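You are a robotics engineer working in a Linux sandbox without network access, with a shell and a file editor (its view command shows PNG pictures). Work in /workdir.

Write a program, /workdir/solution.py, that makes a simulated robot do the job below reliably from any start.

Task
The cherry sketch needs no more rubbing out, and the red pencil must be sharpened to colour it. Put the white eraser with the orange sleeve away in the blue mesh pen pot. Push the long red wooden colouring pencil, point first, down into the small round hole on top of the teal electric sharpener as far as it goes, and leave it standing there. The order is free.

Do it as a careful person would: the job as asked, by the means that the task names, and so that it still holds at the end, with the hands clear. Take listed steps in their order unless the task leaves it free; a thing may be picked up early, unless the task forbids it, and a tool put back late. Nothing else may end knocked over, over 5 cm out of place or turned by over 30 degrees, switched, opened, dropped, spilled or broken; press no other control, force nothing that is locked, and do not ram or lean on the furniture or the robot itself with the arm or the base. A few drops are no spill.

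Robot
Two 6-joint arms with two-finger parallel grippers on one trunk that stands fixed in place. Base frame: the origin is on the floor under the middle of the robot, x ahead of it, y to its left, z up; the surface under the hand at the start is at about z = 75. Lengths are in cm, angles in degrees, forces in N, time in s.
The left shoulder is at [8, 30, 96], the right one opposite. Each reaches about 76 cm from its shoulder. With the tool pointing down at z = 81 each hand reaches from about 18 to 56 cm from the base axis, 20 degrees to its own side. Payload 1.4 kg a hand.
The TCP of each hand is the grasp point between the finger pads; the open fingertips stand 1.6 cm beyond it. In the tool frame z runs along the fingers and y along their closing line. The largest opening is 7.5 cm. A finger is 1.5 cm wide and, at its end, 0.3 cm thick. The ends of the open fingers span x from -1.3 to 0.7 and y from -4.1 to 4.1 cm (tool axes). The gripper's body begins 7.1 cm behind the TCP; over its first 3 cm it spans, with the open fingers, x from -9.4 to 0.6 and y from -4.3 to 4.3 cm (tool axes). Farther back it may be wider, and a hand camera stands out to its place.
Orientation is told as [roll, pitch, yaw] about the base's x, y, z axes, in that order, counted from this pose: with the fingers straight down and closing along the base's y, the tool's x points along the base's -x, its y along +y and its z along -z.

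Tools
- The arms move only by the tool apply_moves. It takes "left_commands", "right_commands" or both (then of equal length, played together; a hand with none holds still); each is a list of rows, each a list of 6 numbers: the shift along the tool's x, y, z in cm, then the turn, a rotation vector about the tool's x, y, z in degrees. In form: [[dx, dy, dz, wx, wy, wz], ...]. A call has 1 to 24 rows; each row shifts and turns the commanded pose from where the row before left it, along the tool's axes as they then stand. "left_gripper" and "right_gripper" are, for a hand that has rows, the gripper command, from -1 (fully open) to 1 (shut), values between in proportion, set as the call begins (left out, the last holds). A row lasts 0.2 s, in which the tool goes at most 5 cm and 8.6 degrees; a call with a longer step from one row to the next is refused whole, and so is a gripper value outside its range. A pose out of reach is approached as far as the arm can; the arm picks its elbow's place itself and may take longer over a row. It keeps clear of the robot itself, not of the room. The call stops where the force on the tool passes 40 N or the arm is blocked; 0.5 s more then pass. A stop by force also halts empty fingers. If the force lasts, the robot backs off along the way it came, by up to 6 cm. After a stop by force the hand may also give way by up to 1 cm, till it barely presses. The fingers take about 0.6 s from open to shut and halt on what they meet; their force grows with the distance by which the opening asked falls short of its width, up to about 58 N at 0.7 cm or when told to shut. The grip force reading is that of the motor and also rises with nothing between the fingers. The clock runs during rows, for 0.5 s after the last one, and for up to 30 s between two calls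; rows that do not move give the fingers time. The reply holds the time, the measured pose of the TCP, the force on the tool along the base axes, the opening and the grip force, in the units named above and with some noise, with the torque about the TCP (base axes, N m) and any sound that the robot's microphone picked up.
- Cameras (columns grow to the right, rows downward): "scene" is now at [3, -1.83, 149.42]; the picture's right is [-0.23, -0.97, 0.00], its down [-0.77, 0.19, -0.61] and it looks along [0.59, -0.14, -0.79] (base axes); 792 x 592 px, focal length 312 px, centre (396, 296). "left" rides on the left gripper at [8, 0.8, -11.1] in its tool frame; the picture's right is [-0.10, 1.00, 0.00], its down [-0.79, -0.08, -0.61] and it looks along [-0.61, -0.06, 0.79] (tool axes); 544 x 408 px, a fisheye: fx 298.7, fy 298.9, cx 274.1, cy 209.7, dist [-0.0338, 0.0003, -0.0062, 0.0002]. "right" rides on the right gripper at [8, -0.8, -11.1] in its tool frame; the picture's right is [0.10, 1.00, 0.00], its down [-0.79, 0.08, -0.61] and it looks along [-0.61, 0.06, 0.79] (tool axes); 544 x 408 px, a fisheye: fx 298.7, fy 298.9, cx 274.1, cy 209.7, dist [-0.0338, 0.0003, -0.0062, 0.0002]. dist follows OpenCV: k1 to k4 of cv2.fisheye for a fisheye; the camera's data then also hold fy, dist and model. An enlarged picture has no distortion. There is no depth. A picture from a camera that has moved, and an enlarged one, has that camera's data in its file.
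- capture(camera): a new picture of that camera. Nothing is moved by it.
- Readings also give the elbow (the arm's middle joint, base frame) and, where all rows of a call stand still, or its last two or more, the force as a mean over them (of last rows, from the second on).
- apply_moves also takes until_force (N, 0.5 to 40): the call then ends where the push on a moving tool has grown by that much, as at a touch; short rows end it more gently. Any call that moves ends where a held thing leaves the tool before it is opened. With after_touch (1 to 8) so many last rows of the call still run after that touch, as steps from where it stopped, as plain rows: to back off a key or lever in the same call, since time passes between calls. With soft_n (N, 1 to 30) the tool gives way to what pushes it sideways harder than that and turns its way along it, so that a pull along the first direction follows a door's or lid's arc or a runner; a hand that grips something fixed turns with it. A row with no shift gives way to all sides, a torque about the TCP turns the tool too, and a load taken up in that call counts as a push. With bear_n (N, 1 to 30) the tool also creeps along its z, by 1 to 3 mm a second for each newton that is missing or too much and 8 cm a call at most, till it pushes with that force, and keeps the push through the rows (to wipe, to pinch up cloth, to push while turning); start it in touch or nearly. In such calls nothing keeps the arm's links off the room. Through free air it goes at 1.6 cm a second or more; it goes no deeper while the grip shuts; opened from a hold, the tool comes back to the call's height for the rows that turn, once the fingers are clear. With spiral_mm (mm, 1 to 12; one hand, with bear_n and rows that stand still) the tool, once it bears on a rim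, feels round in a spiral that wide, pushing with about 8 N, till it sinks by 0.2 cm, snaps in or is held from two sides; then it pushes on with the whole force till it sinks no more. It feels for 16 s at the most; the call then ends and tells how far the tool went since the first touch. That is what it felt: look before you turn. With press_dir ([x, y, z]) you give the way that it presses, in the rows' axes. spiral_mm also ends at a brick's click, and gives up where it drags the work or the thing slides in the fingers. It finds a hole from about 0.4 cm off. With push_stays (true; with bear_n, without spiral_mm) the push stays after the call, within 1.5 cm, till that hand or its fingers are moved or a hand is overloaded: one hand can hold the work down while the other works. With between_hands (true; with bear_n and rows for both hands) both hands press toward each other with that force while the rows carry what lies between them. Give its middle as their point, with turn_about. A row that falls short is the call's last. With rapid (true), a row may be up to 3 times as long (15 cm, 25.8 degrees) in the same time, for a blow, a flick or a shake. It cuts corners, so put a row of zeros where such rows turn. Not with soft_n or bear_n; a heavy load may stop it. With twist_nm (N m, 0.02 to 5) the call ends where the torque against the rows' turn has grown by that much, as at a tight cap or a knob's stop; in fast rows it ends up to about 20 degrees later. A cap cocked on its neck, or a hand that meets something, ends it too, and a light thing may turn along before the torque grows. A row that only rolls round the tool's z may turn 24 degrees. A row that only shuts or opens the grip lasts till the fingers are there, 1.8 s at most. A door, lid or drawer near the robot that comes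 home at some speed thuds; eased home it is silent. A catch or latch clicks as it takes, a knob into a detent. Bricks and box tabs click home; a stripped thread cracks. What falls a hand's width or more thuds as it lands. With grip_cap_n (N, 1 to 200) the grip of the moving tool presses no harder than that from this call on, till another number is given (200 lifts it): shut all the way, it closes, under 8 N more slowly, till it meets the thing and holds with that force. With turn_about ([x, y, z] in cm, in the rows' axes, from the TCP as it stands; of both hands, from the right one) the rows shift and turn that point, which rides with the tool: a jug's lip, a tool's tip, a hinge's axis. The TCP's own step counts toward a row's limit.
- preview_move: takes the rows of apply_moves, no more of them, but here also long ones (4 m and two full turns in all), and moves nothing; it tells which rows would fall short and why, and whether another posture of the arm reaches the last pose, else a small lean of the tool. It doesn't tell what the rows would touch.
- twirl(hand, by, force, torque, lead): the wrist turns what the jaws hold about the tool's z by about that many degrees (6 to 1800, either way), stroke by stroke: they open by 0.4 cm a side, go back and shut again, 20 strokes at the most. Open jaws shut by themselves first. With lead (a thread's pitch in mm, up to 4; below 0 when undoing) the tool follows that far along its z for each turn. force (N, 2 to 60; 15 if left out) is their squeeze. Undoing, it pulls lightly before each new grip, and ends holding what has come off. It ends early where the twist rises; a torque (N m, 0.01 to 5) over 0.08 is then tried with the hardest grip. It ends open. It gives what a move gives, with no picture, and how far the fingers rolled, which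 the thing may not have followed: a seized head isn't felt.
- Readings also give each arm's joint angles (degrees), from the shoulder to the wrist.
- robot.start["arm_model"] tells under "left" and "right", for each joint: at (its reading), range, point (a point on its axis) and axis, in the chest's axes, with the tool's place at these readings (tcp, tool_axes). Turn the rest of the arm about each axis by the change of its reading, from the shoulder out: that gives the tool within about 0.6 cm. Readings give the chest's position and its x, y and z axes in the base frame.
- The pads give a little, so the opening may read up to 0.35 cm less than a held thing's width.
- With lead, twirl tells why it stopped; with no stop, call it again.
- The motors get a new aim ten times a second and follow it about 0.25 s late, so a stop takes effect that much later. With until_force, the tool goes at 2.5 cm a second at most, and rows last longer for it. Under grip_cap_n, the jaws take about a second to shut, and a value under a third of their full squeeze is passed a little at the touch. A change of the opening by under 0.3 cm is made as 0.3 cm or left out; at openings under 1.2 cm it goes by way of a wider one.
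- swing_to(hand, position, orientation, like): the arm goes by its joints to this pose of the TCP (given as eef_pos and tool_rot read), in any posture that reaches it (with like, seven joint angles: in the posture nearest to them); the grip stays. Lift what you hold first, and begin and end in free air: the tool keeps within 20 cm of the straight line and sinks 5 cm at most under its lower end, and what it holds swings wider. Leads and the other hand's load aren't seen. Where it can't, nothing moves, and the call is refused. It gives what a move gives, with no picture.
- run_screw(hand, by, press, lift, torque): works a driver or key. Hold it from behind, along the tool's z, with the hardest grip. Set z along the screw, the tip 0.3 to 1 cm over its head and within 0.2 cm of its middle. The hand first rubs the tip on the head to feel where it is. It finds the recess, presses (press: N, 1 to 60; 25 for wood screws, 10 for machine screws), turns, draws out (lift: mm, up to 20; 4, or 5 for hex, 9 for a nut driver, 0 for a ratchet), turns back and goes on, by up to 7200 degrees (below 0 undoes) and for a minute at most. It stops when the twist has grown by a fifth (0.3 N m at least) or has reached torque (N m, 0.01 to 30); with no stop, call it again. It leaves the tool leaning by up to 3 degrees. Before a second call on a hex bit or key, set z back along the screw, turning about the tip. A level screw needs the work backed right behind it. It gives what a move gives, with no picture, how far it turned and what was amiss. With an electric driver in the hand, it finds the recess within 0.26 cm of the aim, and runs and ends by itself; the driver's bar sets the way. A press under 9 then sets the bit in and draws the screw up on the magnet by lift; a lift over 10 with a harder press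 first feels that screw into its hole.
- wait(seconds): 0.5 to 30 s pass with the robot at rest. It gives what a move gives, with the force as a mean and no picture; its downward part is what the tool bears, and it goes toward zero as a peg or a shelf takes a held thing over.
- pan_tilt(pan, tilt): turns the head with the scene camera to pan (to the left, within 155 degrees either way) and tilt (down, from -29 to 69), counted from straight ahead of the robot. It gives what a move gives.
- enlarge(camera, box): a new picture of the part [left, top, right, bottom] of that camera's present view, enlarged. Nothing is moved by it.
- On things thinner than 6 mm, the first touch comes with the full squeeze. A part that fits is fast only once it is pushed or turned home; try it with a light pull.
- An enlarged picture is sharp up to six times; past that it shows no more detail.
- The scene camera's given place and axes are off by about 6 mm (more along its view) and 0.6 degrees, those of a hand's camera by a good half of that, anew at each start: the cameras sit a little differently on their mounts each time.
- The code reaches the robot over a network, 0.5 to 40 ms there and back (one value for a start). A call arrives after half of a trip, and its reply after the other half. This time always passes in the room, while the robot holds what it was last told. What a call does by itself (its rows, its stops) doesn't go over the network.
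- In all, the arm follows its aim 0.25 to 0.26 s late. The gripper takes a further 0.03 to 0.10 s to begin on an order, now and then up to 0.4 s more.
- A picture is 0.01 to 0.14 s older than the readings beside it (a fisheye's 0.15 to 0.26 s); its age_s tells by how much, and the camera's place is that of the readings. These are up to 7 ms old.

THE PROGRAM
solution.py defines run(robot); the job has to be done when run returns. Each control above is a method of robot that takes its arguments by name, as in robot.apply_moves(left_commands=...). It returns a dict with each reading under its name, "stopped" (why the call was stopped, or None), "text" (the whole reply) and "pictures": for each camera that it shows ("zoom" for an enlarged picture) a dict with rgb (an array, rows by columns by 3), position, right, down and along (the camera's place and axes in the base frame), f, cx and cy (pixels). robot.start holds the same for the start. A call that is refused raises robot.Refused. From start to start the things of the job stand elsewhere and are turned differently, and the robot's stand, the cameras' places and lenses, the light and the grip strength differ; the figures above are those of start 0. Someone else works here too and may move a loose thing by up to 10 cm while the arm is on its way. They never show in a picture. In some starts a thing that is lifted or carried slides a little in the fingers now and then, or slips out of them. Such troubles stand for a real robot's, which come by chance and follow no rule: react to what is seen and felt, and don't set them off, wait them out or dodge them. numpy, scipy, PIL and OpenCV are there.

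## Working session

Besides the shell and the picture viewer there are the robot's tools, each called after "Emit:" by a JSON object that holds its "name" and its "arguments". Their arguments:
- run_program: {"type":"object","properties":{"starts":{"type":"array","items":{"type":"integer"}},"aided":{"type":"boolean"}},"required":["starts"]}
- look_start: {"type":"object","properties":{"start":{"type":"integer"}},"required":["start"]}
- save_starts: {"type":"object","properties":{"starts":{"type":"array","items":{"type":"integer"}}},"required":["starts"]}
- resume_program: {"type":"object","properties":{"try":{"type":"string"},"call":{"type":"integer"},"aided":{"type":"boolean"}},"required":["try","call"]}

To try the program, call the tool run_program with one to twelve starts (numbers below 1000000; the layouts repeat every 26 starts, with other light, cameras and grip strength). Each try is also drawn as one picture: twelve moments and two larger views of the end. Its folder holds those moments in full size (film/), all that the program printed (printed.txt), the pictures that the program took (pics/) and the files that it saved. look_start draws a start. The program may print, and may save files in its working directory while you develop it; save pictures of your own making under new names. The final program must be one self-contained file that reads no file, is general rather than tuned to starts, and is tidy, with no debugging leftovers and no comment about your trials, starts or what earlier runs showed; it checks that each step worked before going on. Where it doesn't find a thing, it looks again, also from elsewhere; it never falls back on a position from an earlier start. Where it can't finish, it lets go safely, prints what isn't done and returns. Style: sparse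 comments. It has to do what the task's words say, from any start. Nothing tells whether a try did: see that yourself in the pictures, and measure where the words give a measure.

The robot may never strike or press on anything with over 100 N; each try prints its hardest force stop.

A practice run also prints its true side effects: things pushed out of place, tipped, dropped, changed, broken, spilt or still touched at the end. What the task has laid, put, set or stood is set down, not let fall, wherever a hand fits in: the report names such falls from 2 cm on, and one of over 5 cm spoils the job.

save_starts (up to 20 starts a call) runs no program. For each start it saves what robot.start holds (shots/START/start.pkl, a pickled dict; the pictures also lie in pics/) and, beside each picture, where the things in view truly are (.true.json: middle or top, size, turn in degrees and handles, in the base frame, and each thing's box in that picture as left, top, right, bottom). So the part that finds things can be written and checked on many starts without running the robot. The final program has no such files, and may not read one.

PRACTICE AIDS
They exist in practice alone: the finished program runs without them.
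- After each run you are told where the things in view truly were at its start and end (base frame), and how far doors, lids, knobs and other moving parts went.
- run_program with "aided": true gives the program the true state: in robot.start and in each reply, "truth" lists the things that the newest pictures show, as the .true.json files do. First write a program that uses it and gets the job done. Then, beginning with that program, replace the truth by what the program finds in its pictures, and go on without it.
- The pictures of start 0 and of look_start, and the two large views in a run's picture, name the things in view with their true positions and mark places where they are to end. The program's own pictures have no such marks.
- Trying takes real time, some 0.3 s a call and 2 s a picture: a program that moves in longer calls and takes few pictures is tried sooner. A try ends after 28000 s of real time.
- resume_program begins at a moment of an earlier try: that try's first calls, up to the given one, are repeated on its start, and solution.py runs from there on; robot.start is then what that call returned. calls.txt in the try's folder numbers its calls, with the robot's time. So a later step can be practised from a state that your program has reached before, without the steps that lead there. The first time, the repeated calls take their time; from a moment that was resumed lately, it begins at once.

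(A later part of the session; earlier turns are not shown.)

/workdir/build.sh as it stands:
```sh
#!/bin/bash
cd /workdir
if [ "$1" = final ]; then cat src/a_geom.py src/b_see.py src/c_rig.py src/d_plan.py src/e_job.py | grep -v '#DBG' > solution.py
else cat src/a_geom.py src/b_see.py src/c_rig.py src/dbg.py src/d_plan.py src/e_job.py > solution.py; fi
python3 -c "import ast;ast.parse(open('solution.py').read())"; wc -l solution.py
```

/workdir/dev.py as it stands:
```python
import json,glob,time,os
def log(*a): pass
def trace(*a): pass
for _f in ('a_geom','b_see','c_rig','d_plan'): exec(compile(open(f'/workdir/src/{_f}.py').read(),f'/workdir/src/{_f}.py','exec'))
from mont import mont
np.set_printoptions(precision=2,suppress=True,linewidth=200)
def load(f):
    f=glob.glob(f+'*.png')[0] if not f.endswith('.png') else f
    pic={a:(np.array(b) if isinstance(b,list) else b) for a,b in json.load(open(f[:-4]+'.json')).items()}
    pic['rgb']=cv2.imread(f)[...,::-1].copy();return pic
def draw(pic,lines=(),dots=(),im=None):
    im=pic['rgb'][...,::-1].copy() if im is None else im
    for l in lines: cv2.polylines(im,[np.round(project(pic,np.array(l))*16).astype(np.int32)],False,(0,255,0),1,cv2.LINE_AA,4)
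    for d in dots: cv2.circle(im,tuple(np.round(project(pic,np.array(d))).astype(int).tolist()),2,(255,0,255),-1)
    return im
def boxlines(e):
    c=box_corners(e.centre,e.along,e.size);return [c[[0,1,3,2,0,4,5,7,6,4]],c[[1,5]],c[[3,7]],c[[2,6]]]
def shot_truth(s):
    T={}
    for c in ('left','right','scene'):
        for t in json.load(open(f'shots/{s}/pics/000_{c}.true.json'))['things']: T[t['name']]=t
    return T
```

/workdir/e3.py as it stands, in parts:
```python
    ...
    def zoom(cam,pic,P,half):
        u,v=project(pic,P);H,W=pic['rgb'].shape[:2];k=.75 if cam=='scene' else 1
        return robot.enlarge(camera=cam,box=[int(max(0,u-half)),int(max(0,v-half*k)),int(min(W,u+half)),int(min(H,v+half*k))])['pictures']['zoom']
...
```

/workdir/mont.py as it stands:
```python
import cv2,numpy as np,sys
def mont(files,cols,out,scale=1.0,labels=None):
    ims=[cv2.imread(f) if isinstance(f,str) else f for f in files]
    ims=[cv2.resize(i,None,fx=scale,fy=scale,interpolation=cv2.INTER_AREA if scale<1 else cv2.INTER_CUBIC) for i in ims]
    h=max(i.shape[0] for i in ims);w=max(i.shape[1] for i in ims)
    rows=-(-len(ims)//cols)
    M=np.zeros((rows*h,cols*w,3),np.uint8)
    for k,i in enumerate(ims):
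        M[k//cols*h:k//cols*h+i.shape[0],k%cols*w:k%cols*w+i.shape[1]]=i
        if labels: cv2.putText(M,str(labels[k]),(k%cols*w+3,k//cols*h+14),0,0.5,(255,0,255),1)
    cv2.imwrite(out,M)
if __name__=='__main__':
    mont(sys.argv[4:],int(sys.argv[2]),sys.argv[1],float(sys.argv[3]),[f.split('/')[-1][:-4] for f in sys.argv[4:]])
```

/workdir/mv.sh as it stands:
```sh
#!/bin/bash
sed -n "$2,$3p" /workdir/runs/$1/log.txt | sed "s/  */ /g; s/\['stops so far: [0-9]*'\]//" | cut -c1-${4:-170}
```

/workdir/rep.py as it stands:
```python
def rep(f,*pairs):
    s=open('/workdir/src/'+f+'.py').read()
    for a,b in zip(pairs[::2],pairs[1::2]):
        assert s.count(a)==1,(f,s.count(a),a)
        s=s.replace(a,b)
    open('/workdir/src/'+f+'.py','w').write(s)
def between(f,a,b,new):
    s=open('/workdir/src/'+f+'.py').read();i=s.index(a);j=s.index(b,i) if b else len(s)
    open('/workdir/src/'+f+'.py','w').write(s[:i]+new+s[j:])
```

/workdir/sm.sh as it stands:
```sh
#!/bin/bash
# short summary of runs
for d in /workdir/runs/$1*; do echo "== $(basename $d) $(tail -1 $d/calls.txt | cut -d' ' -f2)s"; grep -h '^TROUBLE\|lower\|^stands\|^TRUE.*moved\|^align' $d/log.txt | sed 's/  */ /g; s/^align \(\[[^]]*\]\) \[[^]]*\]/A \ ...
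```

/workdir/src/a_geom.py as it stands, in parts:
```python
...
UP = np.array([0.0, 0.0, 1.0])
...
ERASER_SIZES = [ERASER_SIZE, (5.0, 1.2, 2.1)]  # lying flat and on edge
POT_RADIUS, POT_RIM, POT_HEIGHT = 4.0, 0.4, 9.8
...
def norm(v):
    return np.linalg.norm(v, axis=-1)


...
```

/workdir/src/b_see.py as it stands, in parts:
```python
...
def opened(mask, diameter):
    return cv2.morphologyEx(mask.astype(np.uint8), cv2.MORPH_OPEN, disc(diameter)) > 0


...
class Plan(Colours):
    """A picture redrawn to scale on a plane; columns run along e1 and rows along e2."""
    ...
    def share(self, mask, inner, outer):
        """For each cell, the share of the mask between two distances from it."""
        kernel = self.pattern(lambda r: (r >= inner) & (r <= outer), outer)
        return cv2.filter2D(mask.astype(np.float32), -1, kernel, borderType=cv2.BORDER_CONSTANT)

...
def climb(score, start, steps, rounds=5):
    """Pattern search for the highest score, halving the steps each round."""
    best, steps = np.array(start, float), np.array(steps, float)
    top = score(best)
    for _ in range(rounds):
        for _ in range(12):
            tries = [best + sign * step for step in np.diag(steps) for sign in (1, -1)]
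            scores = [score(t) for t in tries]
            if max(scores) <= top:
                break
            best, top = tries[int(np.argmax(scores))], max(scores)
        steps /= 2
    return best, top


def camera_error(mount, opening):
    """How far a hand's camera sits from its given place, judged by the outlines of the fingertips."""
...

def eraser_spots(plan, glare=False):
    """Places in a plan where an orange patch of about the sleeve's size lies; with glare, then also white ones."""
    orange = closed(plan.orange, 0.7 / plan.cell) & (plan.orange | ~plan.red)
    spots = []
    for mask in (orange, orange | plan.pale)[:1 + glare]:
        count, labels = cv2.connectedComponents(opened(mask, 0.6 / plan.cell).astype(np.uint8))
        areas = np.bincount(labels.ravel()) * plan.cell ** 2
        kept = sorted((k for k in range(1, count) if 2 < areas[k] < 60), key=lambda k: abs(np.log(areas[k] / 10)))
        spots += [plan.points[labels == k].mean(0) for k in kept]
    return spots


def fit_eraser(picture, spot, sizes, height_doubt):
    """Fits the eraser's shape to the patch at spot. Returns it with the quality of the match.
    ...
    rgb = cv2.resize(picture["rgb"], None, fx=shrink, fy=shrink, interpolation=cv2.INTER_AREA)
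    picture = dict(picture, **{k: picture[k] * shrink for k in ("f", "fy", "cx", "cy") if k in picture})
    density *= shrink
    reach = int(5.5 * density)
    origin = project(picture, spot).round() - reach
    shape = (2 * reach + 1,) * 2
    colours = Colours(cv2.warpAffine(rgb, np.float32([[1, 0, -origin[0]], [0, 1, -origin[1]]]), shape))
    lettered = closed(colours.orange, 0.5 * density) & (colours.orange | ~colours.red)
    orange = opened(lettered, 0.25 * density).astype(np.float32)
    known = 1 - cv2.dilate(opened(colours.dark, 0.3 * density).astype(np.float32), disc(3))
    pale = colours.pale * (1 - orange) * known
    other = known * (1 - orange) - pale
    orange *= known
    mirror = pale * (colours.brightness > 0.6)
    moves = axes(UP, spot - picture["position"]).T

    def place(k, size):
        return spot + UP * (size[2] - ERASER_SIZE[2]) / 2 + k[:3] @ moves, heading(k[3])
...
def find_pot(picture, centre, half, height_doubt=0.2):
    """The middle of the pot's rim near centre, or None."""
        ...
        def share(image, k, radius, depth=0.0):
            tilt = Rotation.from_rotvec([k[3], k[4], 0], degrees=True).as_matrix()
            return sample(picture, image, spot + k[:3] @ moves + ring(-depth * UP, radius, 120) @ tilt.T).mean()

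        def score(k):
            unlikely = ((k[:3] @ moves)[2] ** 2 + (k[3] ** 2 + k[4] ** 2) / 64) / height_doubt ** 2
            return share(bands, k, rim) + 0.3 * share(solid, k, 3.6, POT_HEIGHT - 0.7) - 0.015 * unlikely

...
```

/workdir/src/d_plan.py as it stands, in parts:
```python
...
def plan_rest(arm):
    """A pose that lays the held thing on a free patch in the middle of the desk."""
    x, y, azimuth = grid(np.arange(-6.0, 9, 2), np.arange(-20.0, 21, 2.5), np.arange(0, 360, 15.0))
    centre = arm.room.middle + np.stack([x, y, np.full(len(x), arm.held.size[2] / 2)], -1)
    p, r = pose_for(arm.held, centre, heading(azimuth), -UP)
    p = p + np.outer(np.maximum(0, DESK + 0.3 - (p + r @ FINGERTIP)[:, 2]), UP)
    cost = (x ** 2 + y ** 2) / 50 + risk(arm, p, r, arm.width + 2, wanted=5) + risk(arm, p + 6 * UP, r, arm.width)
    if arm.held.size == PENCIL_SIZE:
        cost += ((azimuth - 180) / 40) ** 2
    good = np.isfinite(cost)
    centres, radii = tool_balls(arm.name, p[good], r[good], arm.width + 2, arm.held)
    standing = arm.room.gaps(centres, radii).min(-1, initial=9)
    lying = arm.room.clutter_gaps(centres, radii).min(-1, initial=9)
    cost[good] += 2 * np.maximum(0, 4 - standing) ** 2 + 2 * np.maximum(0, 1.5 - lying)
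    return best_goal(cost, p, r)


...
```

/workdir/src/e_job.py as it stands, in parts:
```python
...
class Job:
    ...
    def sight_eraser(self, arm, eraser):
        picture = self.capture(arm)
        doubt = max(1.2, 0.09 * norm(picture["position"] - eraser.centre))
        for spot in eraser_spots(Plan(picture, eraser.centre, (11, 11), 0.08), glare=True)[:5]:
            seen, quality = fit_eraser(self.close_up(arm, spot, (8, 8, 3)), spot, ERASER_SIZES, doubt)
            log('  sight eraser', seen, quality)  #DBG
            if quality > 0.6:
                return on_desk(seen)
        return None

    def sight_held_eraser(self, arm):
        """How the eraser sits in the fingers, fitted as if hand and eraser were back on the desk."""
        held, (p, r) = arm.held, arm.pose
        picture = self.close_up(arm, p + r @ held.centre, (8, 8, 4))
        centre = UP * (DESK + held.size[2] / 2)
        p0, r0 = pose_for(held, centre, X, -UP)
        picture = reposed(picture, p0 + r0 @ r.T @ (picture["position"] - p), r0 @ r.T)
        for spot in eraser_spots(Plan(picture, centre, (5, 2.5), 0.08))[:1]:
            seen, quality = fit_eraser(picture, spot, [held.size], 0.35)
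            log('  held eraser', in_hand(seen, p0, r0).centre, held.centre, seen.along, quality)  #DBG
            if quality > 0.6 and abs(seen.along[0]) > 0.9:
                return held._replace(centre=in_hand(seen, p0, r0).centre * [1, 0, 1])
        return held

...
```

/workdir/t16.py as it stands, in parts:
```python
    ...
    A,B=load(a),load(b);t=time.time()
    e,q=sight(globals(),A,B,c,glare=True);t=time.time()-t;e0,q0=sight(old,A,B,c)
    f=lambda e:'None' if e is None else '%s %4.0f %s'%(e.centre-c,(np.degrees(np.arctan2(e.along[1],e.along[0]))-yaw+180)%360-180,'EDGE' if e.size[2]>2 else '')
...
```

```bash
cd /workdir && cat > /tmp/e.py <<'E'
from rep import *
between('b_see','        def score(k):\n            unlikely','    return best\n\n\ndef find_mouth','''        def unlikely(k):
            return 0.015 * ((k[:3] @ moves)[2] ** 2 + (k[3] ** 2 + k[4] ** 2) / 64) / height_doubt ** 2

        k, _ = climb(lambda k: share(bands, k, rim) + 0.3 * share(solid, k, 3.6, POT_HEIGHT - 0.7) - unlikely(k),
                     np.zeros(5), (0.3, 0.3, 0.5, 4, 4))
        on_rim = share(bands, k, rim) - share(bands, k, rim + 1.1) - unlikely(k)
        score = on_rim + 0.5 * share(solid, k, 3.0, POT_HEIGHT - 0.7)
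        if on_rim > 0.25 and score > best_score:
            best, best_score = spot + k[:3] @ moves + 0.3 * UP, score
''')
rep('b_see','''    orange = opened(lettered, 0.25 * density).astype(np.float32)
''','''    patches = cv2.connectedComponents(opened(lettered, 0.25 * density).astype(np.uint8))[1]
    middle = slice(reach - int(1.2 * density), reach + int(1.2 * density))
    orange = (np.isin(patches, patches[middle, middle]) & (patches > 0)).astype(np.float32)
''',
'''def eraser_spots(plan, glare=False):
    """Places in a plan where an orange patch of about the sleeve's size lies; with glare, then also white ones."""
''','''def eraser_spots(plan, expected=False):
    """Places in a plan where an orange patch of about the sleeve's size lies, the likeliest first.

    Where the eraser is expected in the plan's middle, white patches count as well.
    """
''',
'''    for mask in (orange, orange | plan.pale)[:1 + glare]:
''','''    for mask in (orange, orange | plan.pale)[:1 + expected]:
''',
'''        spots += [plan.points[labels == k].mean(0) for k in kept]
    return spots
''','''        found = [plan.points[labels == k].mean(0) for k in kept]
        spots += sorted(found, key=lambda spot: expected and norm(spot - plan.centre))
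    return spots
''')
rep('e_job','(11, 11), 0.08), glare=True)[:5]','(11, 11), 0.08), expected=True)[:5]',
'eraser_spots(Plan(picture, centre, (5, 2.5), 0.08))[:1]','eraser_spots(Plan(picture, centre, (5, 2.5), 0.08), expected=True)[:1]')
E
python3 /tmp/e.py; sed -i 's/glare=True/expected=True/' t16.py; cat > t21.py <<'E'
from dev import *
import pickle
n=0
for a,c in pickle.load(open('pot_cases.pkl','rb')):
    if find_pot(load(a),c,(12,12),0.8) is None: print('miss',a)
for d in sorted(glob.glob('runs/01[0689]_start*')):
    s=int(d.split('start')[1]);T=shot_truth(s%26);pic=load(sorted(glob.glob(d+'/pics/*zoom.png'))[0]);W=np.array([56.,-6,75])
    p=find_pot(pic,W,(25,42))
    if p is None or norm(p-T['pen pot']['centre']-4.9*UP)>2.5: print(d,p)
ims=[]
for n in (206,210,213,225,241,245,257):
    A=load(f'runs/019_start69/pics/{n}_right.png');c=np.array([46.,-6.8,75.6])
    sp=eraser_spots(Plan(A,c,(11,11),0.08),expected=True)
    for m in (1,2):
        f=glob.glob(f'runs/019_start69/pics/{n+m}_zoom.png')
        if f:
            B=load(f[0]);e,q=fit_eraser(B,sp[0],ERASER_SIZES,1.5);print(n,m,len(sp),sp[0],e.centre,round(q,2));ims.append(cv2.resize(draw(B,boxlines(e)),(272,204)))
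mont(ims,6,'/tmp/m.png')
E
python3 t21.py
```

```text
206 1 3 [44.87 -7.65 75.6 ] [44.83 -7.56 73.56] 0.91
210 1 4 [45.53 -7.65 75.6 ] [45.66 -7.4  73.52] 0.91
213 1 4 [45.85 -7.57 75.6 ] [46.11 -7.26 73.6 ] 0.9
225 1 5 [46.12 -7.19 75.6 ] [46.37 -6.79 73.89] 0.93
241 1 4 [45.49 -7.63 75.6 ] [45.61 -7.36 73.52] 0.91
241 2 4 [45.49 -7.63 75.6 ] [45.65 -7.35 73.46] 0.91
245 1 4 [45.86 -7.51 75.6 ] [46.21 -7.15 73.49] 0.91
257 1 4 [46.12 -7.4  75.6 ] [46.45 -7.02 73.86] 0.93
257 2 4 [46.12 -7.4  75.6 ] [46.46 -7.02 73.76] 0.89
```

View /tmp/m.png

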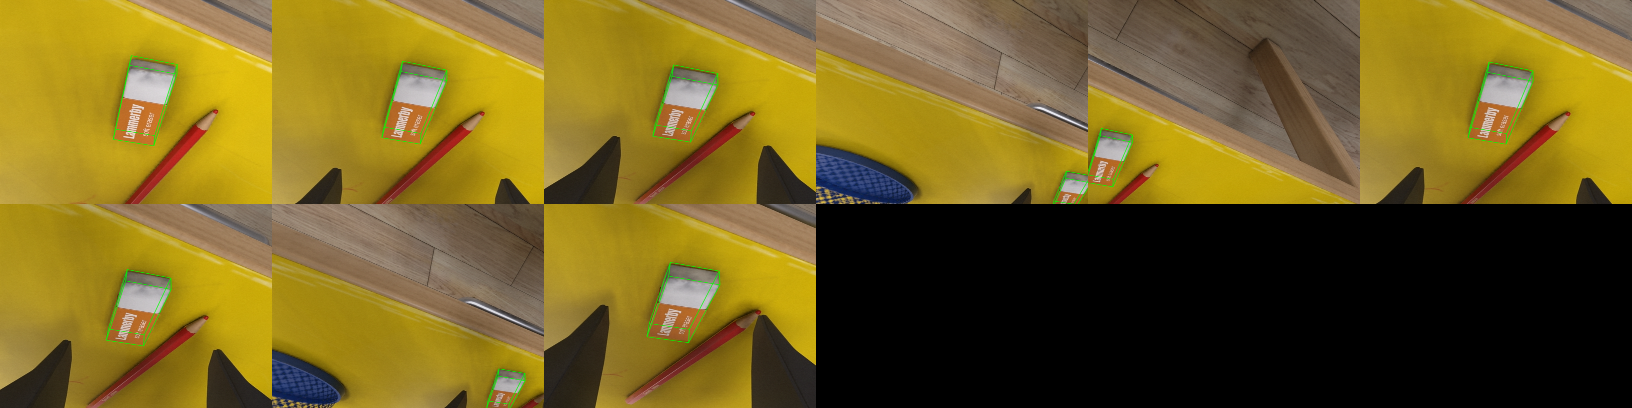

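```bash
cd /workdir && python3 - <<'E'
from rep import *
rep('d_plan','2 * np.maximum(0, 1.5 - lying)','np.maximum(0, 3 - lying) ** 2')
E
./build.sh
```

```text
1696 solution.py
```

Emit:
{"name": "run_program", "arguments": {"starts": [57,61,72,55,63,53,59,60], "aided": true}}

```text
start 57: the program ran to its end; ended at 169 s after 120 calls; force stops 0; side effects: none; picture: runs/020_start57/film.png
truly, at the start (base frame, cm): eraser middle [65.4, -24.6, 75.6], turned 130.0 degrees; pen pot middle [50.4, -19.9, 79.9], turned 169.0 degrees; blunt colouring pencil middle [53.4, -2.0, 75.4], turned -90.0 degrees; sharpener's mouth top [49.5, 17.2, 83.0], turned -94.0 degrees; shavings tray middle [48.2, 17.3, 77.7], turned -94.0 degrees; electric pencil sharpener middle [51.3, 17.1, 80.9], turned -94.0 degrees; felt pen cap middle [71.1, -25.1, 75.6], turned -3.0 degrees; wine felt pen cap middle [72.5, -25.3, 75.6], turned 87.0 degrees; felt pen middle [71.4, -19.4, 75.6], turned -3.0 degrees; felt pen cap middle [73.9, -25.2, 75.6], turned -3.0 degrees; wine felt pen middle [72.8, -19.5, 75.6], turned 87.0 degrees; felt pen cap middle [75.2, -25.1, 75.6], turned -3.0 degrees; felt pen middle [74.2, -19.4, 75.6], turned -3.0 degrees; felt pen cap middle [76.8, -25.3, 75.6], turned -3.0 degrees; felt pen middle [75.6, -19.4, 75.6], turned -3.0 degrees; lime felt pen cap middle [78.1, -25.4, 75.6], turned -4.0 degrees
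truly, at the end (base frame, cm): eraser middle [50.3, -19.0, 76.0], turned 149.0 degrees; pen pot middle [50.2, -20.1, 79.9], turned 168.0 degrees; blunt colouring pencil middle [49.9, 16.8, 91.6], turned -52.0 degrees; sharpener's mouth top [49.5, 17.2, 83.0], turned -94.0 degrees; pencil shaving middle [47.4, 19.2, 76.4], turned -94.0 degrees; shavings tray middle [48.2, 17.3, 77.7], turned -94.0 degrees; electric pencil sharpener middle [51.3, 17.1, 80.9], turned -94.0 degrees; pencil shaving middle [47.2, 16.9, 76.4], turned -24.0 degrees; felt pen cap middle [71.1, -25.1, 75.6], turned -3.0 degrees
truly, parts that move: left table drawer slides from 0 (shut) to 320 (open) mm: 0 at the start, 0 to 0 on the way, 0 at the end
Done.

start 61: the program ran to its end; ended at 186 s after 119 calls; force stops 0; side effects: none; picture: runs/020_start61/film.png
truly, at the start (base frame, cm): eraser middle [62.5, -9.0, 75.6], turned 61.0 degrees; pen pot middle [51.5, -21.0, 79.9], turned -73.0 degrees; blunt colouring pencil middle [53.4, 8.0, 75.4], turned -90.0 degrees; sharpener's mouth top [58.8, 23.4, 83.0], turned 48.0 degrees; electric pencil sharpener middle [57.5, 24.6, 80.9], turned 48.0 degrees; shavings tray middle [59.8, 22.5, 77.7], turned 48.0 degrees; felt pen cap middle [71.1, -15.1, 75.6], turned -3.0 degrees; wine felt pen cap middle [72.5, -15.3, 75.6], turned 87.0 degrees; felt pen cap middle [73.9, -15.2, 75.6], turned -3.0 degrees; felt pen cap middle [75.2, -15.1, 75.6], turned -3.0 degrees; felt pen middle [71.4, -9.4, 75.6], turned -3.0 degrees; pencil sketch of cherries middle [78.5, 28.5, 75.0], its own corners [[67.5, 35.2, 75.0], [68.5, 20.4, 75.0], [89.5, 21.9, 75.0], [88.5, 36.6, 75.0]], 100% lying open; wine felt pen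 middle [72.8, -9.5, 75.6], turned 87.0 degrees; left table drawer middle [63.7, 5.0, 65.5], slid to 0.0 (shut 0.0, open 32.0); felt pen cap middle [76.8, -15.3, 75.6], turned -3.0 degrees; felt pen middle [74.2, -9.4, 75.6], turned -3.0 degrees
truly, at the end (base frame, cm): eraser middle [47.5, -13.8, 76.0], turned 17.0 degrees; pen pot middle [47.8, -13.8, 79.9], turned -70.0 degrees; blunt colouring pencil middle [58.5, 23.2, 91.6], turned -33.0 degrees; sharpener's mouth top [58.9, 23.2, 83.0], turned 51.0 degrees; electric pencil sharpener middle [57.5, 24.3, 80.9], turned 51.0 degrees; shavings tray middle [59.9, 22.3, 77.7], turned 51.0 degrees; right table drawer middle [63.7, -65.0, 65.5], slid to 0.0 (shut 0.0, open 32.0)
truly, parts that move: left table drawer slides from 0 (shut) to 320 (open) mm: 0 at the start, 0 to 0 on the way, 0 at the end; right table drawer slides from 0 (shut) to 320 (open) mm: 0 at the start, 0 to 0 on the way, 0 at the end
Starting over: the pen pot or the sharpener has been moved
Done.

start 72: the program ran to its end; ended at 358 s after 248 calls; force stops 0; side effects: none; picture: runs/020_start72/film.png
truly, at the start (base frame, cm): eraser middle [62.9, -13.5, 75.6], turned 136.0 degrees; pen pot middle [50.1, -32.4, 79.9], turned -150.0 degrees; blunt colouring pencil middle [53.4, 3.0, 75.4], turned -90.0 degrees; sharpener's mouth top [56.8, 15.3, 83.0], turned -121.0 degrees; shavings tray middle [55.6, 16.0, 77.7], turned -121.0 degrees; electric pencil sharpener middle [58.3, 14.4, 80.9], turned -121.0 degrees; felt pen cap middle [71.1, -20.1, 75.6], turned -3.0 degrees; wine felt pen cap middle [72.5, -20.3, 75.6], turned 87.0 degrees; felt pen cap middle [73.9, -20.2, 75.6], turned -3.0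 degrees; felt pen middle [71.4, -14.4, 75.6], turned -3.0 degrees; felt pen cap middle [75.2, -20.1, 75.6], turned -3.0 degrees; wine felt pen middle [72.8, -14.5, 75.6], turned 87.0 degrees; felt pen cap middle [76.8, -20.3, 75.6], turned -3.0 degrees; felt pen middle [74.2, -14.4, 75.6], turned -3.0 degrees; lime felt pen cap middle [78.1, -20.4, 75.6], turned -4.0 degrees; felt pen middle [75.6, -14.4, 75.6], turned -3.0 degrees
truly, at the end (base frame, cm): eraser middle [50.0, -32.3, 76.0], turned -178.0 degrees; pen pot middle [50.1, -32.4, 79.9], turned -149.0 degrees; blunt colouring pencil middle [57.2, 14.9, 91.6], turned -58.0 degrees; sharpener's mouth top [56.8, 15.3, 83.0], turned -121.0 degrees; shavings tray middle [55.7, 16.0, 77.7], turned -121.0 degrees; electric pencil sharpener middle [58.3, 14.4, 80.9], turned -121.0 degrees
truly, parts that move: left table drawer slides from 0 (shut) to 320 (open) mm: 0 at the start, 0 to 0 on the way, 0 at the end
Starting over: the hand met the pen pot
Starting over: the hand did not come to rest over the pen pot
Done.

start 55: the program ran to its end; ended at 361 s after 247 calls; force stops 0; side effects: none; picture: runs/020_start55/film.png
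truly, at the start (base frame, cm): eraser middle [58.2, -17.5, 75.6], turned 179.0 degrees; pen pot middle [52.3, -27.9, 79.9], turned -1.0 degrees; blunt colouring pencil middle [48.4, -2.0, 75.4], turned -90.0 degrees; sharpener's mouth top [45.8, 8.4, 83.0], turned -51.0 degrees; electric pencil sharpener middle [47.2, 9.5, 80.9], turned -51.0 degrees; shavings tray middle [44.8, 7.5, 77.7], turned -51.0 degrees; felt pen cap middle [66.1, -25.1, 75.6], turned -3.0 degrees; wine felt pen cap middle [67.5, -25.3, 75.6], turned 87.0 degrees; felt pen middle [66.4, -19.4, 75.6], turned -3.0 degrees; felt pen cap middle [68.9, -25.2, 75.6], turned -3.0 degrees; wine felt pen middle [67.8, -19.5, 75.6], turned 87.0 degrees; felt pen cap middle [70.2, -25.1, 75.6], turned -3.0 degrees; felt pen middle [69.2, -19.4, 75.6], turned -3.0 degrees; felt pen cap middle [71.8, -25.3, 75.6], turned -3.0 degrees; felt pen middle [70.6, -19.4, 75.6], turned -3.0 degrees; lime felt pen cap middle [73.1, -25.4, 75.6], turned -4.0 degrees
truly, at the end (base frame, cm): eraser middle [56.8, -31.4, 76.0], turned -158.0 degrees; pen pot middle [57.1, -32.0, 79.9], turned 7.0 degrees; blunt colouring pencil middle [45.2, 8.4, 91.6], turned 172.0 degrees; sharpener's mouth top [45.8, 8.4, 83.0], turned -51.0 degrees; electric pencil sharpener middle [47.2, 9.5, 80.9], turned -51.0 degrees; felt pen cap middle [66.1, -25.1, 75.6], turned -3.0 degrees; wine felt pen cap middle [67.5, -25.3, 75.6], turned 87.0 degrees; shavings tray middle [44.8, 7.5, 77.7], turned -51.0 degrees; felt pen cap middle [68.9, -25.2, 75.6], turned -3.0 degrees; felt pen cap middle [70.2, -25.1, 75.6], turned -3.0 degrees
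truly, parts that move: left table drawer slides from 0 (shut) to 320 (open) mm: 0 at the start, 0 to 0 on the way, 0 at the end
Starting over: the hand met the pen pot
Starting over: the pencil does not show over the sharpener
Starting over: the pencil does not show over the sharpener
Done.

start 63: the program ran to its end; ended at 175 s after 122 calls; force stops 0; side effects: none; picture: runs/020_start63/film.png
truly, at the start (base frame, cm): eraser middle [57.7, -6.7, 75.6], turned 124.0 degrees; pen pot middle [60.4, -21.4, 79.9], turned 149.0 degrees; blunt colouring pencil middle [53.4, 3.0, 75.4], turned -90.0 degrees; sharpener's mouth top [58.6, 9.6, 83.0], turned -90.0 degrees; shavings tray middle [57.3, 9.6, 77.7], turned -90.0 degrees; electric pencil sharpener middle [60.4, 9.6, 80.9], turned -90.0 degrees; felt pen cap middle [71.1, -20.1, 75.6], turned -3.0 degrees; wine felt pen cap middle [72.5, -20.3, 75.6], turned 87.0 degrees; felt pen cap middle [73.9, -20.2, 75.6], turned -3.0 degrees; felt pen middle [71.4, -14.4, 75.6], turned -3.0 degrees; felt pen cap middle [75.2, -20.1, 75.6], turned -3.0 degrees; wine felt pen middle [72.8, -14.5, 75.6], turned 87.0 degrees; felt pen cap middle [76.8, -20.3, 75.6], turned -3.0 degrees; felt pen middle [74.2, -14.4, 75.6], turned -3.0 degrees; lime felt pen cap middle [78.1, -20.4, 75.6], turned -4.0 degrees; felt pen middle [75.6, -14.4, 75.6], turned -3.0 degrees
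truly, at the end (base frame, cm): eraser middle [59.9, -21.9, 76.0], turned -174.0 degrees; pen pot middle [60.4, -21.4, 79.9], turned 148.0 degrees; blunt colouring pencil middle [59.1, 9.4, 91.6], turned -43.0 degrees; sharpener's mouth top [58.6, 9.6, 83.0], turned -90.0 degrees; shavings tray middle [57.3, 9.6, 77.7], turned -90.0 degrees; electric pencil sharpener middle [60.4, 9.6, 80.9], turned -90.0 degrees
truly, parts that move: left table drawer slides from 0 (shut) to 320 (open) mm: 0 at the start, 0 to 0 on the way, 0 at the end
Done.

start 53: the program ran to its end; ended at 189 s after 147 calls; force stops 0; side effects: none; picture: runs/020_start53/film.png
truly, at the start (base frame, cm): eraser middle [56.6, -15.0, 75.6], turned 13.0 degrees; pen pot middle [58.5, -30.5, 79.9], turned 56.0 degrees; blunt colouring pencil middle [53.4, 3.0, 75.4], turned -90.0 degrees; sharpener's mouth top [61.8, 26.9, 83.0], turned 134.0 degrees; electric pencil sharpener middle [60.5, 25.7, 80.9], turned 134.0 degrees; felt pen cap middle [71.1, -20.1, 75.6], turned -3.0 degrees; wine felt pen cap middle [72.5, -20.3, 75.6], turned 87.0 degrees; felt pen cap middle [73.9, -20.2, 75.6], turned -3.0 degrees; felt pen middle [71.4, -14.4, 75.6], turned -3.0 degrees; felt pen cap middle [75.2, -20.1, 75.6], turned -3.0 degrees; wine felt pen middle [72.8, -14.5, 75.6], turned 87.0 degrees; felt pen cap middle [76.8, -20.3, 75.6], turned -3.0 degrees; felt pen middle [74.2, -14.4, 75.6], turned -3.0 degrees; lime felt pen cap middle [78.1, -20.4, 75.6], turned -4.0 degrees; pencil sketch of cherries middle [78.5, 23.5, 75.0], its own corners [[67.5, 30.1, 75.0], [68.5, 15.4, 75.0], [89.5, 16.9, 75.0], [88.5, 31.6, 75.0]], 100% lying open; felt pen middle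 [75.6, -14.4, 75.6], turned -3.0 degrees
truly, at the end (base frame, cm): eraser middle [58.7, -30.2, 76.0], turned 10.0 degrees; pen pot middle [58.5, -30.5, 79.9], turned 56.0 degrees; blunt colouring pencil middle [61.2, 26.9, 91.6], turned -22.0 degrees; sharpener's mouth top [61.8, 26.9, 83.0], turned 134.0 degrees; electric pencil sharpener middle [60.5, 25.7, 80.9], turned 134.0 degrees
truly, parts that move: left table drawer slides from 0 (shut) to 320 (open) mm: 0 at the start, 0 to 0 on the way, 0 at the end
Starting over: the pencil may have been moved
Done.

start 59: the program ran to its end; ended at 243 s after 133 calls; force stops 0; side effects: none; picture: runs/020_start59/film.png
truly, at the start (base frame, cm): eraser middle [57.8, -8.0, 75.6], turned 9.0 degrees; pen pot middle [47.7, -21.7, 79.9], turned 115.0 degrees; blunt colouring pencil middle [48.4, -2.0, 75.4], turned -90.0 degrees; sharpener's mouth top [42.8, 21.3, 83.0], turned -105.0 degrees; electric pencil sharpener middle [44.5, 20.8, 80.9], turned -105.0 degrees; shavings tray middle [41.5, 21.6, 77.7], turned -105.0 degrees; pencil shaving middle [40.4, 21.4, 76.4], turned -35.0 degrees; felt pen cap middle [66.1, -25.1, 75.6], turned -3.0 degrees; wine felt pen cap middle [67.5, -25.3, 75.6], turned 87.0 degrees; felt pen middle [66.4, -19.4, 75.6], turned -3.0 degrees; felt pen cap middle [68.9, -25.2, 75.6], turned -3.0 degrees; wine felt pen middle [67.8, -19.5, 75.6], turned 87.0 degrees; felt pen cap middle [70.2, -25.1, 75.6], turned -3.0 degrees; felt pen middle [69.2, -19.4, 75.6], turned -3.0 degrees; felt pen cap middle [71.8, -25.3, 75.6], turned -3.0 degrees; felt pen middle [70.6, -19.4, 75.6], turned -3.0 degrees
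truly, at the end (base frame, cm): eraser middle [46.7, -22.1, 76.0], turned -1.0 degrees; pen pot middle [47.5, -22.0, 79.9], turned 113.0 degrees; blunt colouring pencil middle [43.4, 21.3, 91.6], turned -70.0 degrees; sharpener's mouth top [42.8, 21.3, 83.0], turned -105.0 degrees; electric pencil sharpener middle [44.6, 20.8, 80.9], turned -105.0 degrees; shavings tray middle [41.6, 21.6, 77.7], turned -105.0 degrees; felt pen cap middle [66.1, -25.1, 75.6], turned -3.0 degrees; wine felt pen cap middle [67.5, -25.3, 75.6], turned 87.0 degrees; felt pen cap middle [68.9, -25.2, 75.6], turned -3.0 degrees; felt pen cap middle [70.2, -25.1, 75.6], turned -3.0 degrees; felt pen cap middle [71.8, -25.3, 75.6], turned -3.0 degrees; felt pen middle [66.4, -19.4, 75.6], turned -3.0 degrees; begun strawberry drawing middle [77.1, -42.6, 75.0], its own corners [[67.0, -27.5, 75.0], [66.3, -57.1, 75.0], [87.2, -57.7, 75.0], [88.0, -28.0, 75.0]], 100% lying open
truly, parts that move: left table drawer slides from 0 (shut) to 320 (open) mm: 0 at the start, 0 to 0 on the way, 0 at the end
Starting over: the pencil does not go all the way in
Done.

start 60: the program ran to its end; ended at 168 s after 108 calls; force stops 0; side effects: none; picture: runs/020_start60/film.png
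truly, at the start (base frame, cm): eraser middle [48.6, -20.3, 75.6], turned 154.0 degrees; pen pot middle [62.4, -40.8, 79.9], turned 139.0 degrees; blunt colouring pencil middle [53.4, -2.0, 75.4], turned -90.0 degrees; sharpener's mouth top [52.3, 17.4, 83.0], turned -64.0 degrees; electric pencil sharpener middle [53.9, 18.2, 80.9], turned -64.0 degrees; shavings tray middle [51.1, 16.8, 77.7], turned -64.0 degrees; felt pen cap middle [71.1, -25.1, 75.6], turned -3.0 degrees; wine felt pen cap middle [72.5, -25.3, 75.6], turned 87.0 degrees; felt pen middle [71.4, -19.4, 75.6], turned -3.0 degrees; felt pen cap middle [73.9, -25.2, 75.6], turned -3.0 degrees; wine felt pen middle [72.8, -19.5, 75.6], turned 87.0 degrees; felt pen cap middle [75.2, -25.1, 75.6], turned -3.0 degrees; felt pen middle [74.2, -19.4, 75.6], turned -3.0 degrees; felt pen cap middle [76.8, -25.3, 75.6], turned -3.0 degrees; felt pen middle [75.6, -19.4, 75.6], turned -3.0 degrees; lime felt pen cap middle [78.1, -25.4, 75.6], turned -4.0 degrees
truly, at the end (base frame, cm): eraser middle [63.0, -41.3, 76.0], turned 172.0 degrees; pen pot middle [62.4, -40.8, 79.9], turned 139.0 degrees; blunt colouring pencil middle [52.6, 17.7, 91.6], turned -65.0 degrees; sharpener's mouth top [52.3, 17.4, 83.0], turned -64.0 degrees; electric pencil sharpener middle [53.9, 18.2, 80.9], turned -64.0 degrees; shavings tray middle [51.1, 16.8, 77.7], turned -64.0 degrees; felt pen cap middle [71.1, -25.1, 75.6], turned -3.0 degrees; wine felt pen cap middle [72.5, -25.3, 75.6], turned 87.0 degrees
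truly, parts that move: left table drawer slides from 0 (shut) to 320 (open) mm: 0 at the start, 0 to 0 on the way, 0 at the end
Done.
```

```bash
cd /workdir; ./sm.sh 020 1100
```

```text
== 020_start53 189.1s
 off 0.87; off -0.01;TRUE eraser [56.40 -14.40 75.60] 1 moved 0.6 48.30;TRUE eraser [58.70 -30.20 76.00] 0 moved 6.1 63.10;TROUBLE the pencil may have been moved; off 1.36; off 0.02;TRUE blunt co [53.50 3.90 75.40] 90 moved 0.9 113.60;A [-0.40 2.33 3.15] 0.47;A [0.20 0.21 1.07] 2.37;A [-0.07 -0.07 1.30] 1.68; off -0.37;TRUE blunt co [61.20 26.90 91.60] 174 moved 0.5 174.10;stands [-1.36 0.11 13.47] 0.24;

== 020_start55 361.3s
 off -0.14;TRUE eraser [58.30 -17.20 75.60] 2 moved 0.3 36.40;TROUBLE the hand met the pen pot; off -0.12;TRUE pen pot [57.10 -32.00 79.90] 0 moved 6.4 73.80; off -0.03;TRUE eraser [47.00 -8.30 75.60] 1 moved 0.3 100.70;TRUE eraser [56.80 -31.40 76.00] 0 moved 6.1 116.30; off 0.03;TROUBLE the pencil does not show over the sharpener; off 0.46;TRUE blunt co [57.80 18.10 75.90] 86 moved 1.6 210.00;TRUE blunt co [65.10 25.00 75.40] 90 moved 10.1 212.30; off -0.11;TRUE blunt co [65.50 25.40 75.40] 90 moved 0.6 240.90;A [0.66 -0.36 4.91] 2.64;TROUBLE the pencil does not show over the sharpener; off 0.31; off -0.14;TRUE blunt co [41.80 -18.20 75.40] 90 moved 0.9 314.70;A [0.16 0.29 4.56] 3.07;A [-0.10 0.07 0.97] 0.34; off -0.40;TRUE blunt co [45.20 8.40 91.60] 175 moved 0.4 344.50;stands [-1.15 0.07 12.90] -0.35;

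== 020_start57 169.2s
 off 0.39; off 0.02;TRUE eraser [66.10 -24.30 76.00] 17 moved 0.7 50.70;TRUE eraser [50.40 -18.80 76.00] 0 moved 6.0 69.30; off 0.39;TRUE blunt co [53.70 -2.50 75.40] 90 moved 0.6 100.70;A [0.49 0.37 3.15] 4.31;A [0.06 0.24 0.89] 0.42; off 1.63;stands [0.96 -1.11 13.36] 0.14;

== 020_start59 243.1s
 off -0.26;TRUE eraser [57.90 -8.60 75.60] 0 moved 0.6 36.50;TRUE eraser [46.80 -21.90 76.00] 0 moved 5.8 53.10; off 0.07;TRUE blunt co [48.70 -2.90 75.40] 90 moved 0.9 81.20;A [0.85 0.14 2.94] 6.08;A [0.06 0.05 0.66] 0.80; off 1.59;stands [0.77 -0.21 14.18] 0.90;TRUE blunt co [43.30 21.40 91.60] 176 moved 0.3 187.40;stands [1.35 0.69 14.12] 0.90;TRUE blunt co [43.50 21.60 91.60] 173 moved 0.3 222.80;TRUE blunt co [43.40 21.30 91.60] 175 moved 0.3 225.10;stands [1.40 0.14 14.25] 1.02;TROUBLE the pencil does not go all the way in;

== 020_start60 167.6s
 off -0.10;TRUE eraser [48.50 -20.60 75.70] 2 moved 0.3 36.90;TRUE eraser [63.00 -41.30 76.00] 0 moved 7.8 50.70; off 0.45;A [0.61 0.60 2.65] 5.86;A [0.13 0.17 0.74] 0.77; off 1.39;stands [0.56 0.66 13.42] 0.15;

== 020_start61 186.4s
TRUE pen pot [47.80 -13.70 79.90] 0 moved 8.2 21.10;TROUBLE the pen pot or the sharpener has been moved; off 0.07;TRUE eraser [47.50 -13.80 76.00] 0 moved 6.8 71.60; off 0.02;A [-0.53 -1.62 3.39] 4.22;A [-0.21 -0.08 0.76] 1.18; off 1.43;TRUE electric [57.50 24.30 80.90] 0 moved 0.3 168.70;stands [-0.84 -0.01 13.25] -0.03;

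== 020_start63 174.7s
 off -0.53; off 0.16;TRUE eraser [59.90 -21.80 76.00] 0 moved 6.2 66.00; off -0.47;A [-0.05 -0.64 1.35] 4.35;A [-0.07 -0.13 0.77] 0.79; off 1.56;stands [1.26 -0.55 13.49] 0.26;

== 020_start72 357.8s
 off 0.48;TRUE eraser [63.10 -13.20 75.60] 0 moved 0.4 42.40; off 0.28;TRUE eraser [63.40 -13.00 75.80] 12 moved 0.4 46.00;TROUBLE the hand met the pen pot; off 0.70;TRUE eraser [52.00 -6.00 75.60] 0 moved 0.3 81.60; off 0.54;TROUBLE the hand did not come to rest over the pen pot; off 0.34; off 0.29;TRUE eraser [45.50 -4.50 75.60] 0 moved 0.9 206.10;TRUE eraser [50.00 -32.30 76.00] 0 moved 6.3 225.30; off 0.79; off 0.01;TRUE blunt co [53.50 3.40 75.40] 90 moved 0.4 265.50;A [-0.30 0.64 4.41] 0.95;A [0.37 0.14 0.91] 2.76;A [0.08 -0.04 0.94] 0.31; off 1.42;TRUE blunt co [57.20 14.90 91.60] 175 moved 0.5 342.20;stands [1.04 -0.97 13.12] -0.10;
```

```bash
cd /workdir && for s in 72 55; do f=runs/020_start$s/log.txt; n=$(grep -n 'hand met' $f | head -1 | cut -d: -f1); ./mv.sh 020_start$s $((n-16)) $n 230; echo; done; grep '^pot\|held er' runs/020_start72/log.txt
```

```text
pot [51.37 -32.50 84.84] [50.46 -32.51 85.39] 1.38 [51.19 -32.50 82.98] 25.00
 mv r 54.00 at [49.38 -32.49 91.99] err [-0.10 0.02 0.14] 0.50 F [-7.3, 0.5, -2.2] w 1.77 true [48.2, -32.2, 91.0] -179.0 35 inhand [ 1.97 0.28 -1.88]
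 held eraser [0.48 0.25 1.75] [-0.63 0.00 2.64] [1.00 0.02 0.00] 0.75
pot [50.46 -32.51 85.39] [50.44 -32.56 85.31] 1.15 [49.48 -32.51 83.99] 10.00
 mv r 56.90 at [50.14 -32.59 90.12] err [-0.13 -0.03 -0.53] 1.10 F [5.4, 0.4, -0.6] w 1.77 true [49.2, -32.3, 88.5] -179.0 21 inhand [ 1.03 0.29 -0.65]
 held eraser [0.34 0.06 1.95] [0.48 0.00 1.75] [1.00 -0.01 0.00] 0.70
pot [50.44 -32.56 85.31] [50.36 -32.58 85.58] 1.39 [50.27 -32.56 83.46] 25.00
 mv r 59.10 at [49.95 -32.51 89.83] err [-0.09 0.03 0.18] 0.30 F [-2.2, 0.8, -0.2] w 1.77 true [48.9, -32.3, 88.5] -179.0 25 inhand [ 1.1 0.21 -1.07]
 mv r 60.20 at [50.23 -32.55 89.28] err [0.21 0.04 0.63] 0.50 F [-0.3, 0.3, 1.5] w 1.77 true [49.2, -32.3, 87.9] -179.0 25 inhand [ 1.1 0.25 -1.02]
 mv r 61.30 at [49.96 -32.56 88.19] err [0.17 0.04 0.54] 0.40 F [0.8, 1.0, 1.7] w 1.77 true [48.9, -32.3, 86.8] -179.0 25 inhand [ 1.13 0.26 -1.02]
 mv r 62.50 at [49.92 -32.58 87.30] err [0.16 0.04 0.65] 0.50 F [-0.1, -0.3, 1.1] w 1.77 true [48.9, -32.3, 86.0] -179.0 25 inhand [ 1.07 0.28 -1.09]
 mv r 63.60 at [49.83 -32.60 86.31] err [0.07 0.01 0.66] 0.40 F [0.0, -0.4, 0.7] w 1.77 true [48.8, -32.3, 85.0] -179.0 25 inhand [ 1.08 0.3 -1.08]
 mv r 64.70 at [49.83 -32.62 85.77] err [0.02 -0.03 1.12] 0.50 F [0.2, 0.3, 3.7] w 1.77 true [48.8, -32.3, 84.4] -179.0 25 inhand [ 1.1 0.32 -1.03]
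 mv r 65.80 at [49.93 -32.58 85.63] err [0.06 -0.02 1.98] 0.80 F [1.8, -0.7, 9.4] w 1.77 true [48.9, -32.3, 84.4] -179.0 24 inhand [ 1.06 0.28 -1.17]
 mv r 66.90 at [50.04 -32.57 85.24] err [0.18 -0.01 2.59] 1.20 F [-1.7, 0.0, 10.0] w 1.77 true [49.0, -32.3, 84.2] -179.0 28 inhand [ 1. 0.27 -1.36]
 mv r 69.50 at [49.53 -32.54 89.85] err [-0.33 0.02 -0.80] 1.20 F [-0.4, -0.1, -2.0] w 1.77 true [48.5, -32.3, 88.6] -179.0 30 inhand [ 1.03 0.24 -1.1 ]
TROUBLE the hand met the pen pot

 mv r 34.70 at [58.25 -17.47 76.58] err [0.41 0.15 1.14] 0.80 F [-2.0, -1.4, 4.9] w 5.50 
 lower: off -0.14
TRUE eraser [58.30 -17.20 75.60] 2 moved 0.3 36.40 [58.37 -17.41 76.54]
 mv r 36.40 at [58.37 -17.41 76.54] err [0.53 0.21 1.10] 1.20 F [1.2, 0.4, 3.4] w 1.77 
 mv r 38.30 at [57.30 -17.58 79.60] err [-0.54 0.04 -1.34] 1.30 F [0.1, -0.5, -2.4] w 1.77 true [57.1, -17.5, 78.6] 178.0 2 inhand [ 0.56 0.08 -0.4 ]
 mv r 41.60 at [52.10 -27.98 89.38] err [-0.10 -0.00 0.12] 0.20 F [3.6, 0.1, 0.6] w 1.77 true [51.9, -27.8, 88.4] -179.0 6 inhand [ 0.5 0.18 -0.38]
 held eraser [-0.97 -3.64 1.56] [0.03 -0.00 1.23] [1.00 -0.10 0.00] 0.72
pot [52.65 -27.98 84.85] [52.08 -27.89 84.79] 1.34 [52.20 -27.98 82.71] 20.00
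 mv r 44.10 at [51.11 -27.95 88.55] err [-0.10 -0.06 0.29] 0.50 F [-5.8, 0.5, -1.0] w 1.77 true [50.7, -27.8, 87.6] -179.0 15 inhand [ 1.55 0.15 -0.7 ]
 mv r 45.20 at [51.25 -27.92 87.82] err [0.05 -0.07 0.56] 0.70 F [1.3, 1.0, 0.3] w 1.77 true [50.9, -27.8, 86.8] -179.0 14 inhand [ 1.5 0.12 -0.62]
 mv r 46.30 at [51.19 -27.89 86.90] err [0.09 -0.05 0.64] 0.70 F [-0.2, -0.3, 1.7] w 1.77 true [50.9, -27.8, 85.9] -179.0 15 inhand [ 1.44 0.09 -0.63]
 mv r 47.40 at [51.05 -27.90 85.88] err [0.01 -0.06 0.62] 0.70 F [0.1, -0.4, 2.9] w 1.77 true [50.7, -27.8, 84.9] -179.0 15 inhand [ 1.5 0.1 -0.66]
 mv r 48.50 at [51.12 -27.94 85.81] err [0.04 -0.11 1.55] 0.80 F [4.3, 0.2, 6.1] w 1.77 true [50.8, -27.8, 84.9] -179.0 14 inhand [ 1.45 0.14 -0.72]
 mv r 49.60 at [51.22 -27.94 85.72] err [0.15 -0.14 2.46] 1.40 F [3.3, 0.4, 9.5] w 1.77 true [50.9, -27.8, 84.8] -179.0 14 inhand [ 1.47 0.14 -0.72]
 mv r 50.70 at [51.33 -27.88 85.33] err [0.34 -0.11 3.07] 2.00 F [5.6, -0.1, 12.9] w 1.77 true [51.0, -27.8, 84.6] -178.0 20 inhand [ 1.44 0.08 -0.91]
 mv r 53.20 at [50.77 -27.94 89.70] err [-0.22 -0.17 -0.56] 0.80 F [-4.0, 0.7, -2.3] w 1.77 true [50.4, -27.9, 88.8] -178.0 23 inhand [ 1.48 0.04 -0.73]
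TROUBLE the hand met the pen pot

  held eraser [-0.63 0.27 2.64] [0.63 0.30 1.65] [1.00 0.00 0.00] 0.67
pot [51.37 -32.50 84.84] [50.46 -32.51 85.39] 1.38 [51.19 -32.50 82.98] 25.00
  held eraser [0.48 0.25 1.75] [-0.63 0.00 2.64] [1.00 0.02 0.00] 0.75
pot [50.46 -32.51 85.39] [50.44 -32.56 85.31] 1.15 [49.48 -32.51 83.99] 10.00
  held eraser [0.34 0.06 1.95] [0.48 0.00 1.75] [1.00 -0.01 0.00] 0.70
pot [50.44 -32.56 85.31] [50.36 -32.58 85.58] 1.39 [50.27 -32.56 83.46] 25.00
  held eraser [0.61 -0.07 1.14] [-0.04 0.00 1.21] [1.00 0.04 0.00] 0.83
pot [50.33 -31.23 84.83] [50.22 -32.53 85.42] 1.33 [49.88 -31.23 82.70] 20.00
  held eraser [-2.47 0.14 2.23] [0.61 -0.00 1.14] [-1.00 0.01 0.00] 0.80
pot [50.22 -32.53 85.42] [50.28 -32.58 85.56] 1.60 [50.24 -32.53 83.56] 25.00
  held eraser [0.54 -0.12 1.23] [-2.47 0.00 2.23] [1.00 0.02 0.00] 0.63
pot [50.28 -32.58 85.56] [50.59 -32.56 85.36] 4.01 [50.83 -31.05 84.82] 10.00
  held eraser [-2.53 0.14 2.32] [0.54 -0.00 1.23] [-1.00 0.02 0.00] 0.80
pot [50.59 -32.56 85.36] [50.31 -32.37 85.57] 1.59 [50.41 -32.56 83.17] 25.00
  held eraser [0.42 -0.10 1.33] [-2.53 0.00 2.32] [1.00 0.01 0.00] 0.56
pot [50.31 -32.37 85.57] [50.58 -32.56 85.32] 4.19 [50.86 -30.85 84.83] 10.00
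  held eraser [0.42 0.03 1.21] [-0.17 0.00 1.14] [1.00 0.07 0.00] 0.83
pot [50.15 -31.02 84.83] [50.22 -32.51 85.38] 1.33 [49.70 -31.02 82.70] 20.00
  held eraser [0.40 -0.06 1.23] [0.42 0.00 1.21] [1.00 0.02 0.00] 0.84
pot [50.22 -32.51 85.38] [50.30 -32.57 85.56] 1.38 [50.04 -32.51 83.52] 25.00
```

```bash
cd /workdir && python3 - <<'E'
from dev import *
ims=[];lab=[]
for d in sorted(glob.glob('runs/020_start*')):
    fs=sorted(glob.glob(d+'/pics/*.png'));k=0
    for a,b in zip(fs,fs[1:]):
        if a.endswith('zoom.png') and b.endswith('t.png') and int(os.path.basename(b)[:3])==int(os.path.basename(a)[:3])+1:
            A,B=load(a),load(b)
            if norm(A['position']-B['position'])<0.1 and A['position'][2]>88:
                k+=1
                if k<(7 if '72' in d else 3): ims.append(cv2.resize(cv2.imread(a),(300,225)));lab.append(d[-2:]+' '+a[-12:-9])
mont(ims,6,'/tmp/m.png',1,lab)
E
grep -h 'held er' runs/020_start{53,55,57,59,60,61,63}/log.txt
```

```text
  held eraser [0.75 -0.04 1.03] [0.03 0.00 1.23] [1.00 -0.02 0.00] 0.79
  held eraser [-0.97 -3.64 1.56] [0.03 -0.00 1.23] [1.00 -0.10 0.00] 0.72
  held eraser [-0.05 0.01 1.30] [-0.11 0.00 1.18] [1.00 0.06 0.00] 0.79
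  held eraser [0.10 0.06 2.05] [0.61 0.13 1.67] [1.00 -0.03 0.00] 0.75
  held eraser [0.11 0.16 1.73] [0.10 0.00 1.23] [1.00 0.03 0.00] 0.74
  held eraser [3.28 4.88 0.78] [-0.23 0.00 1.07] [-0.27 0.96 0.00] 0.68
  held eraser [-0.06 0.16 1.69] [0.28 0.00 1.12] [1.00 0.03 0.00] 0.89
  held eraser [0.43 -0.02 2.06] [0.46 0.46 1.74] [1.00 -0.00 0.00] 0.76
```

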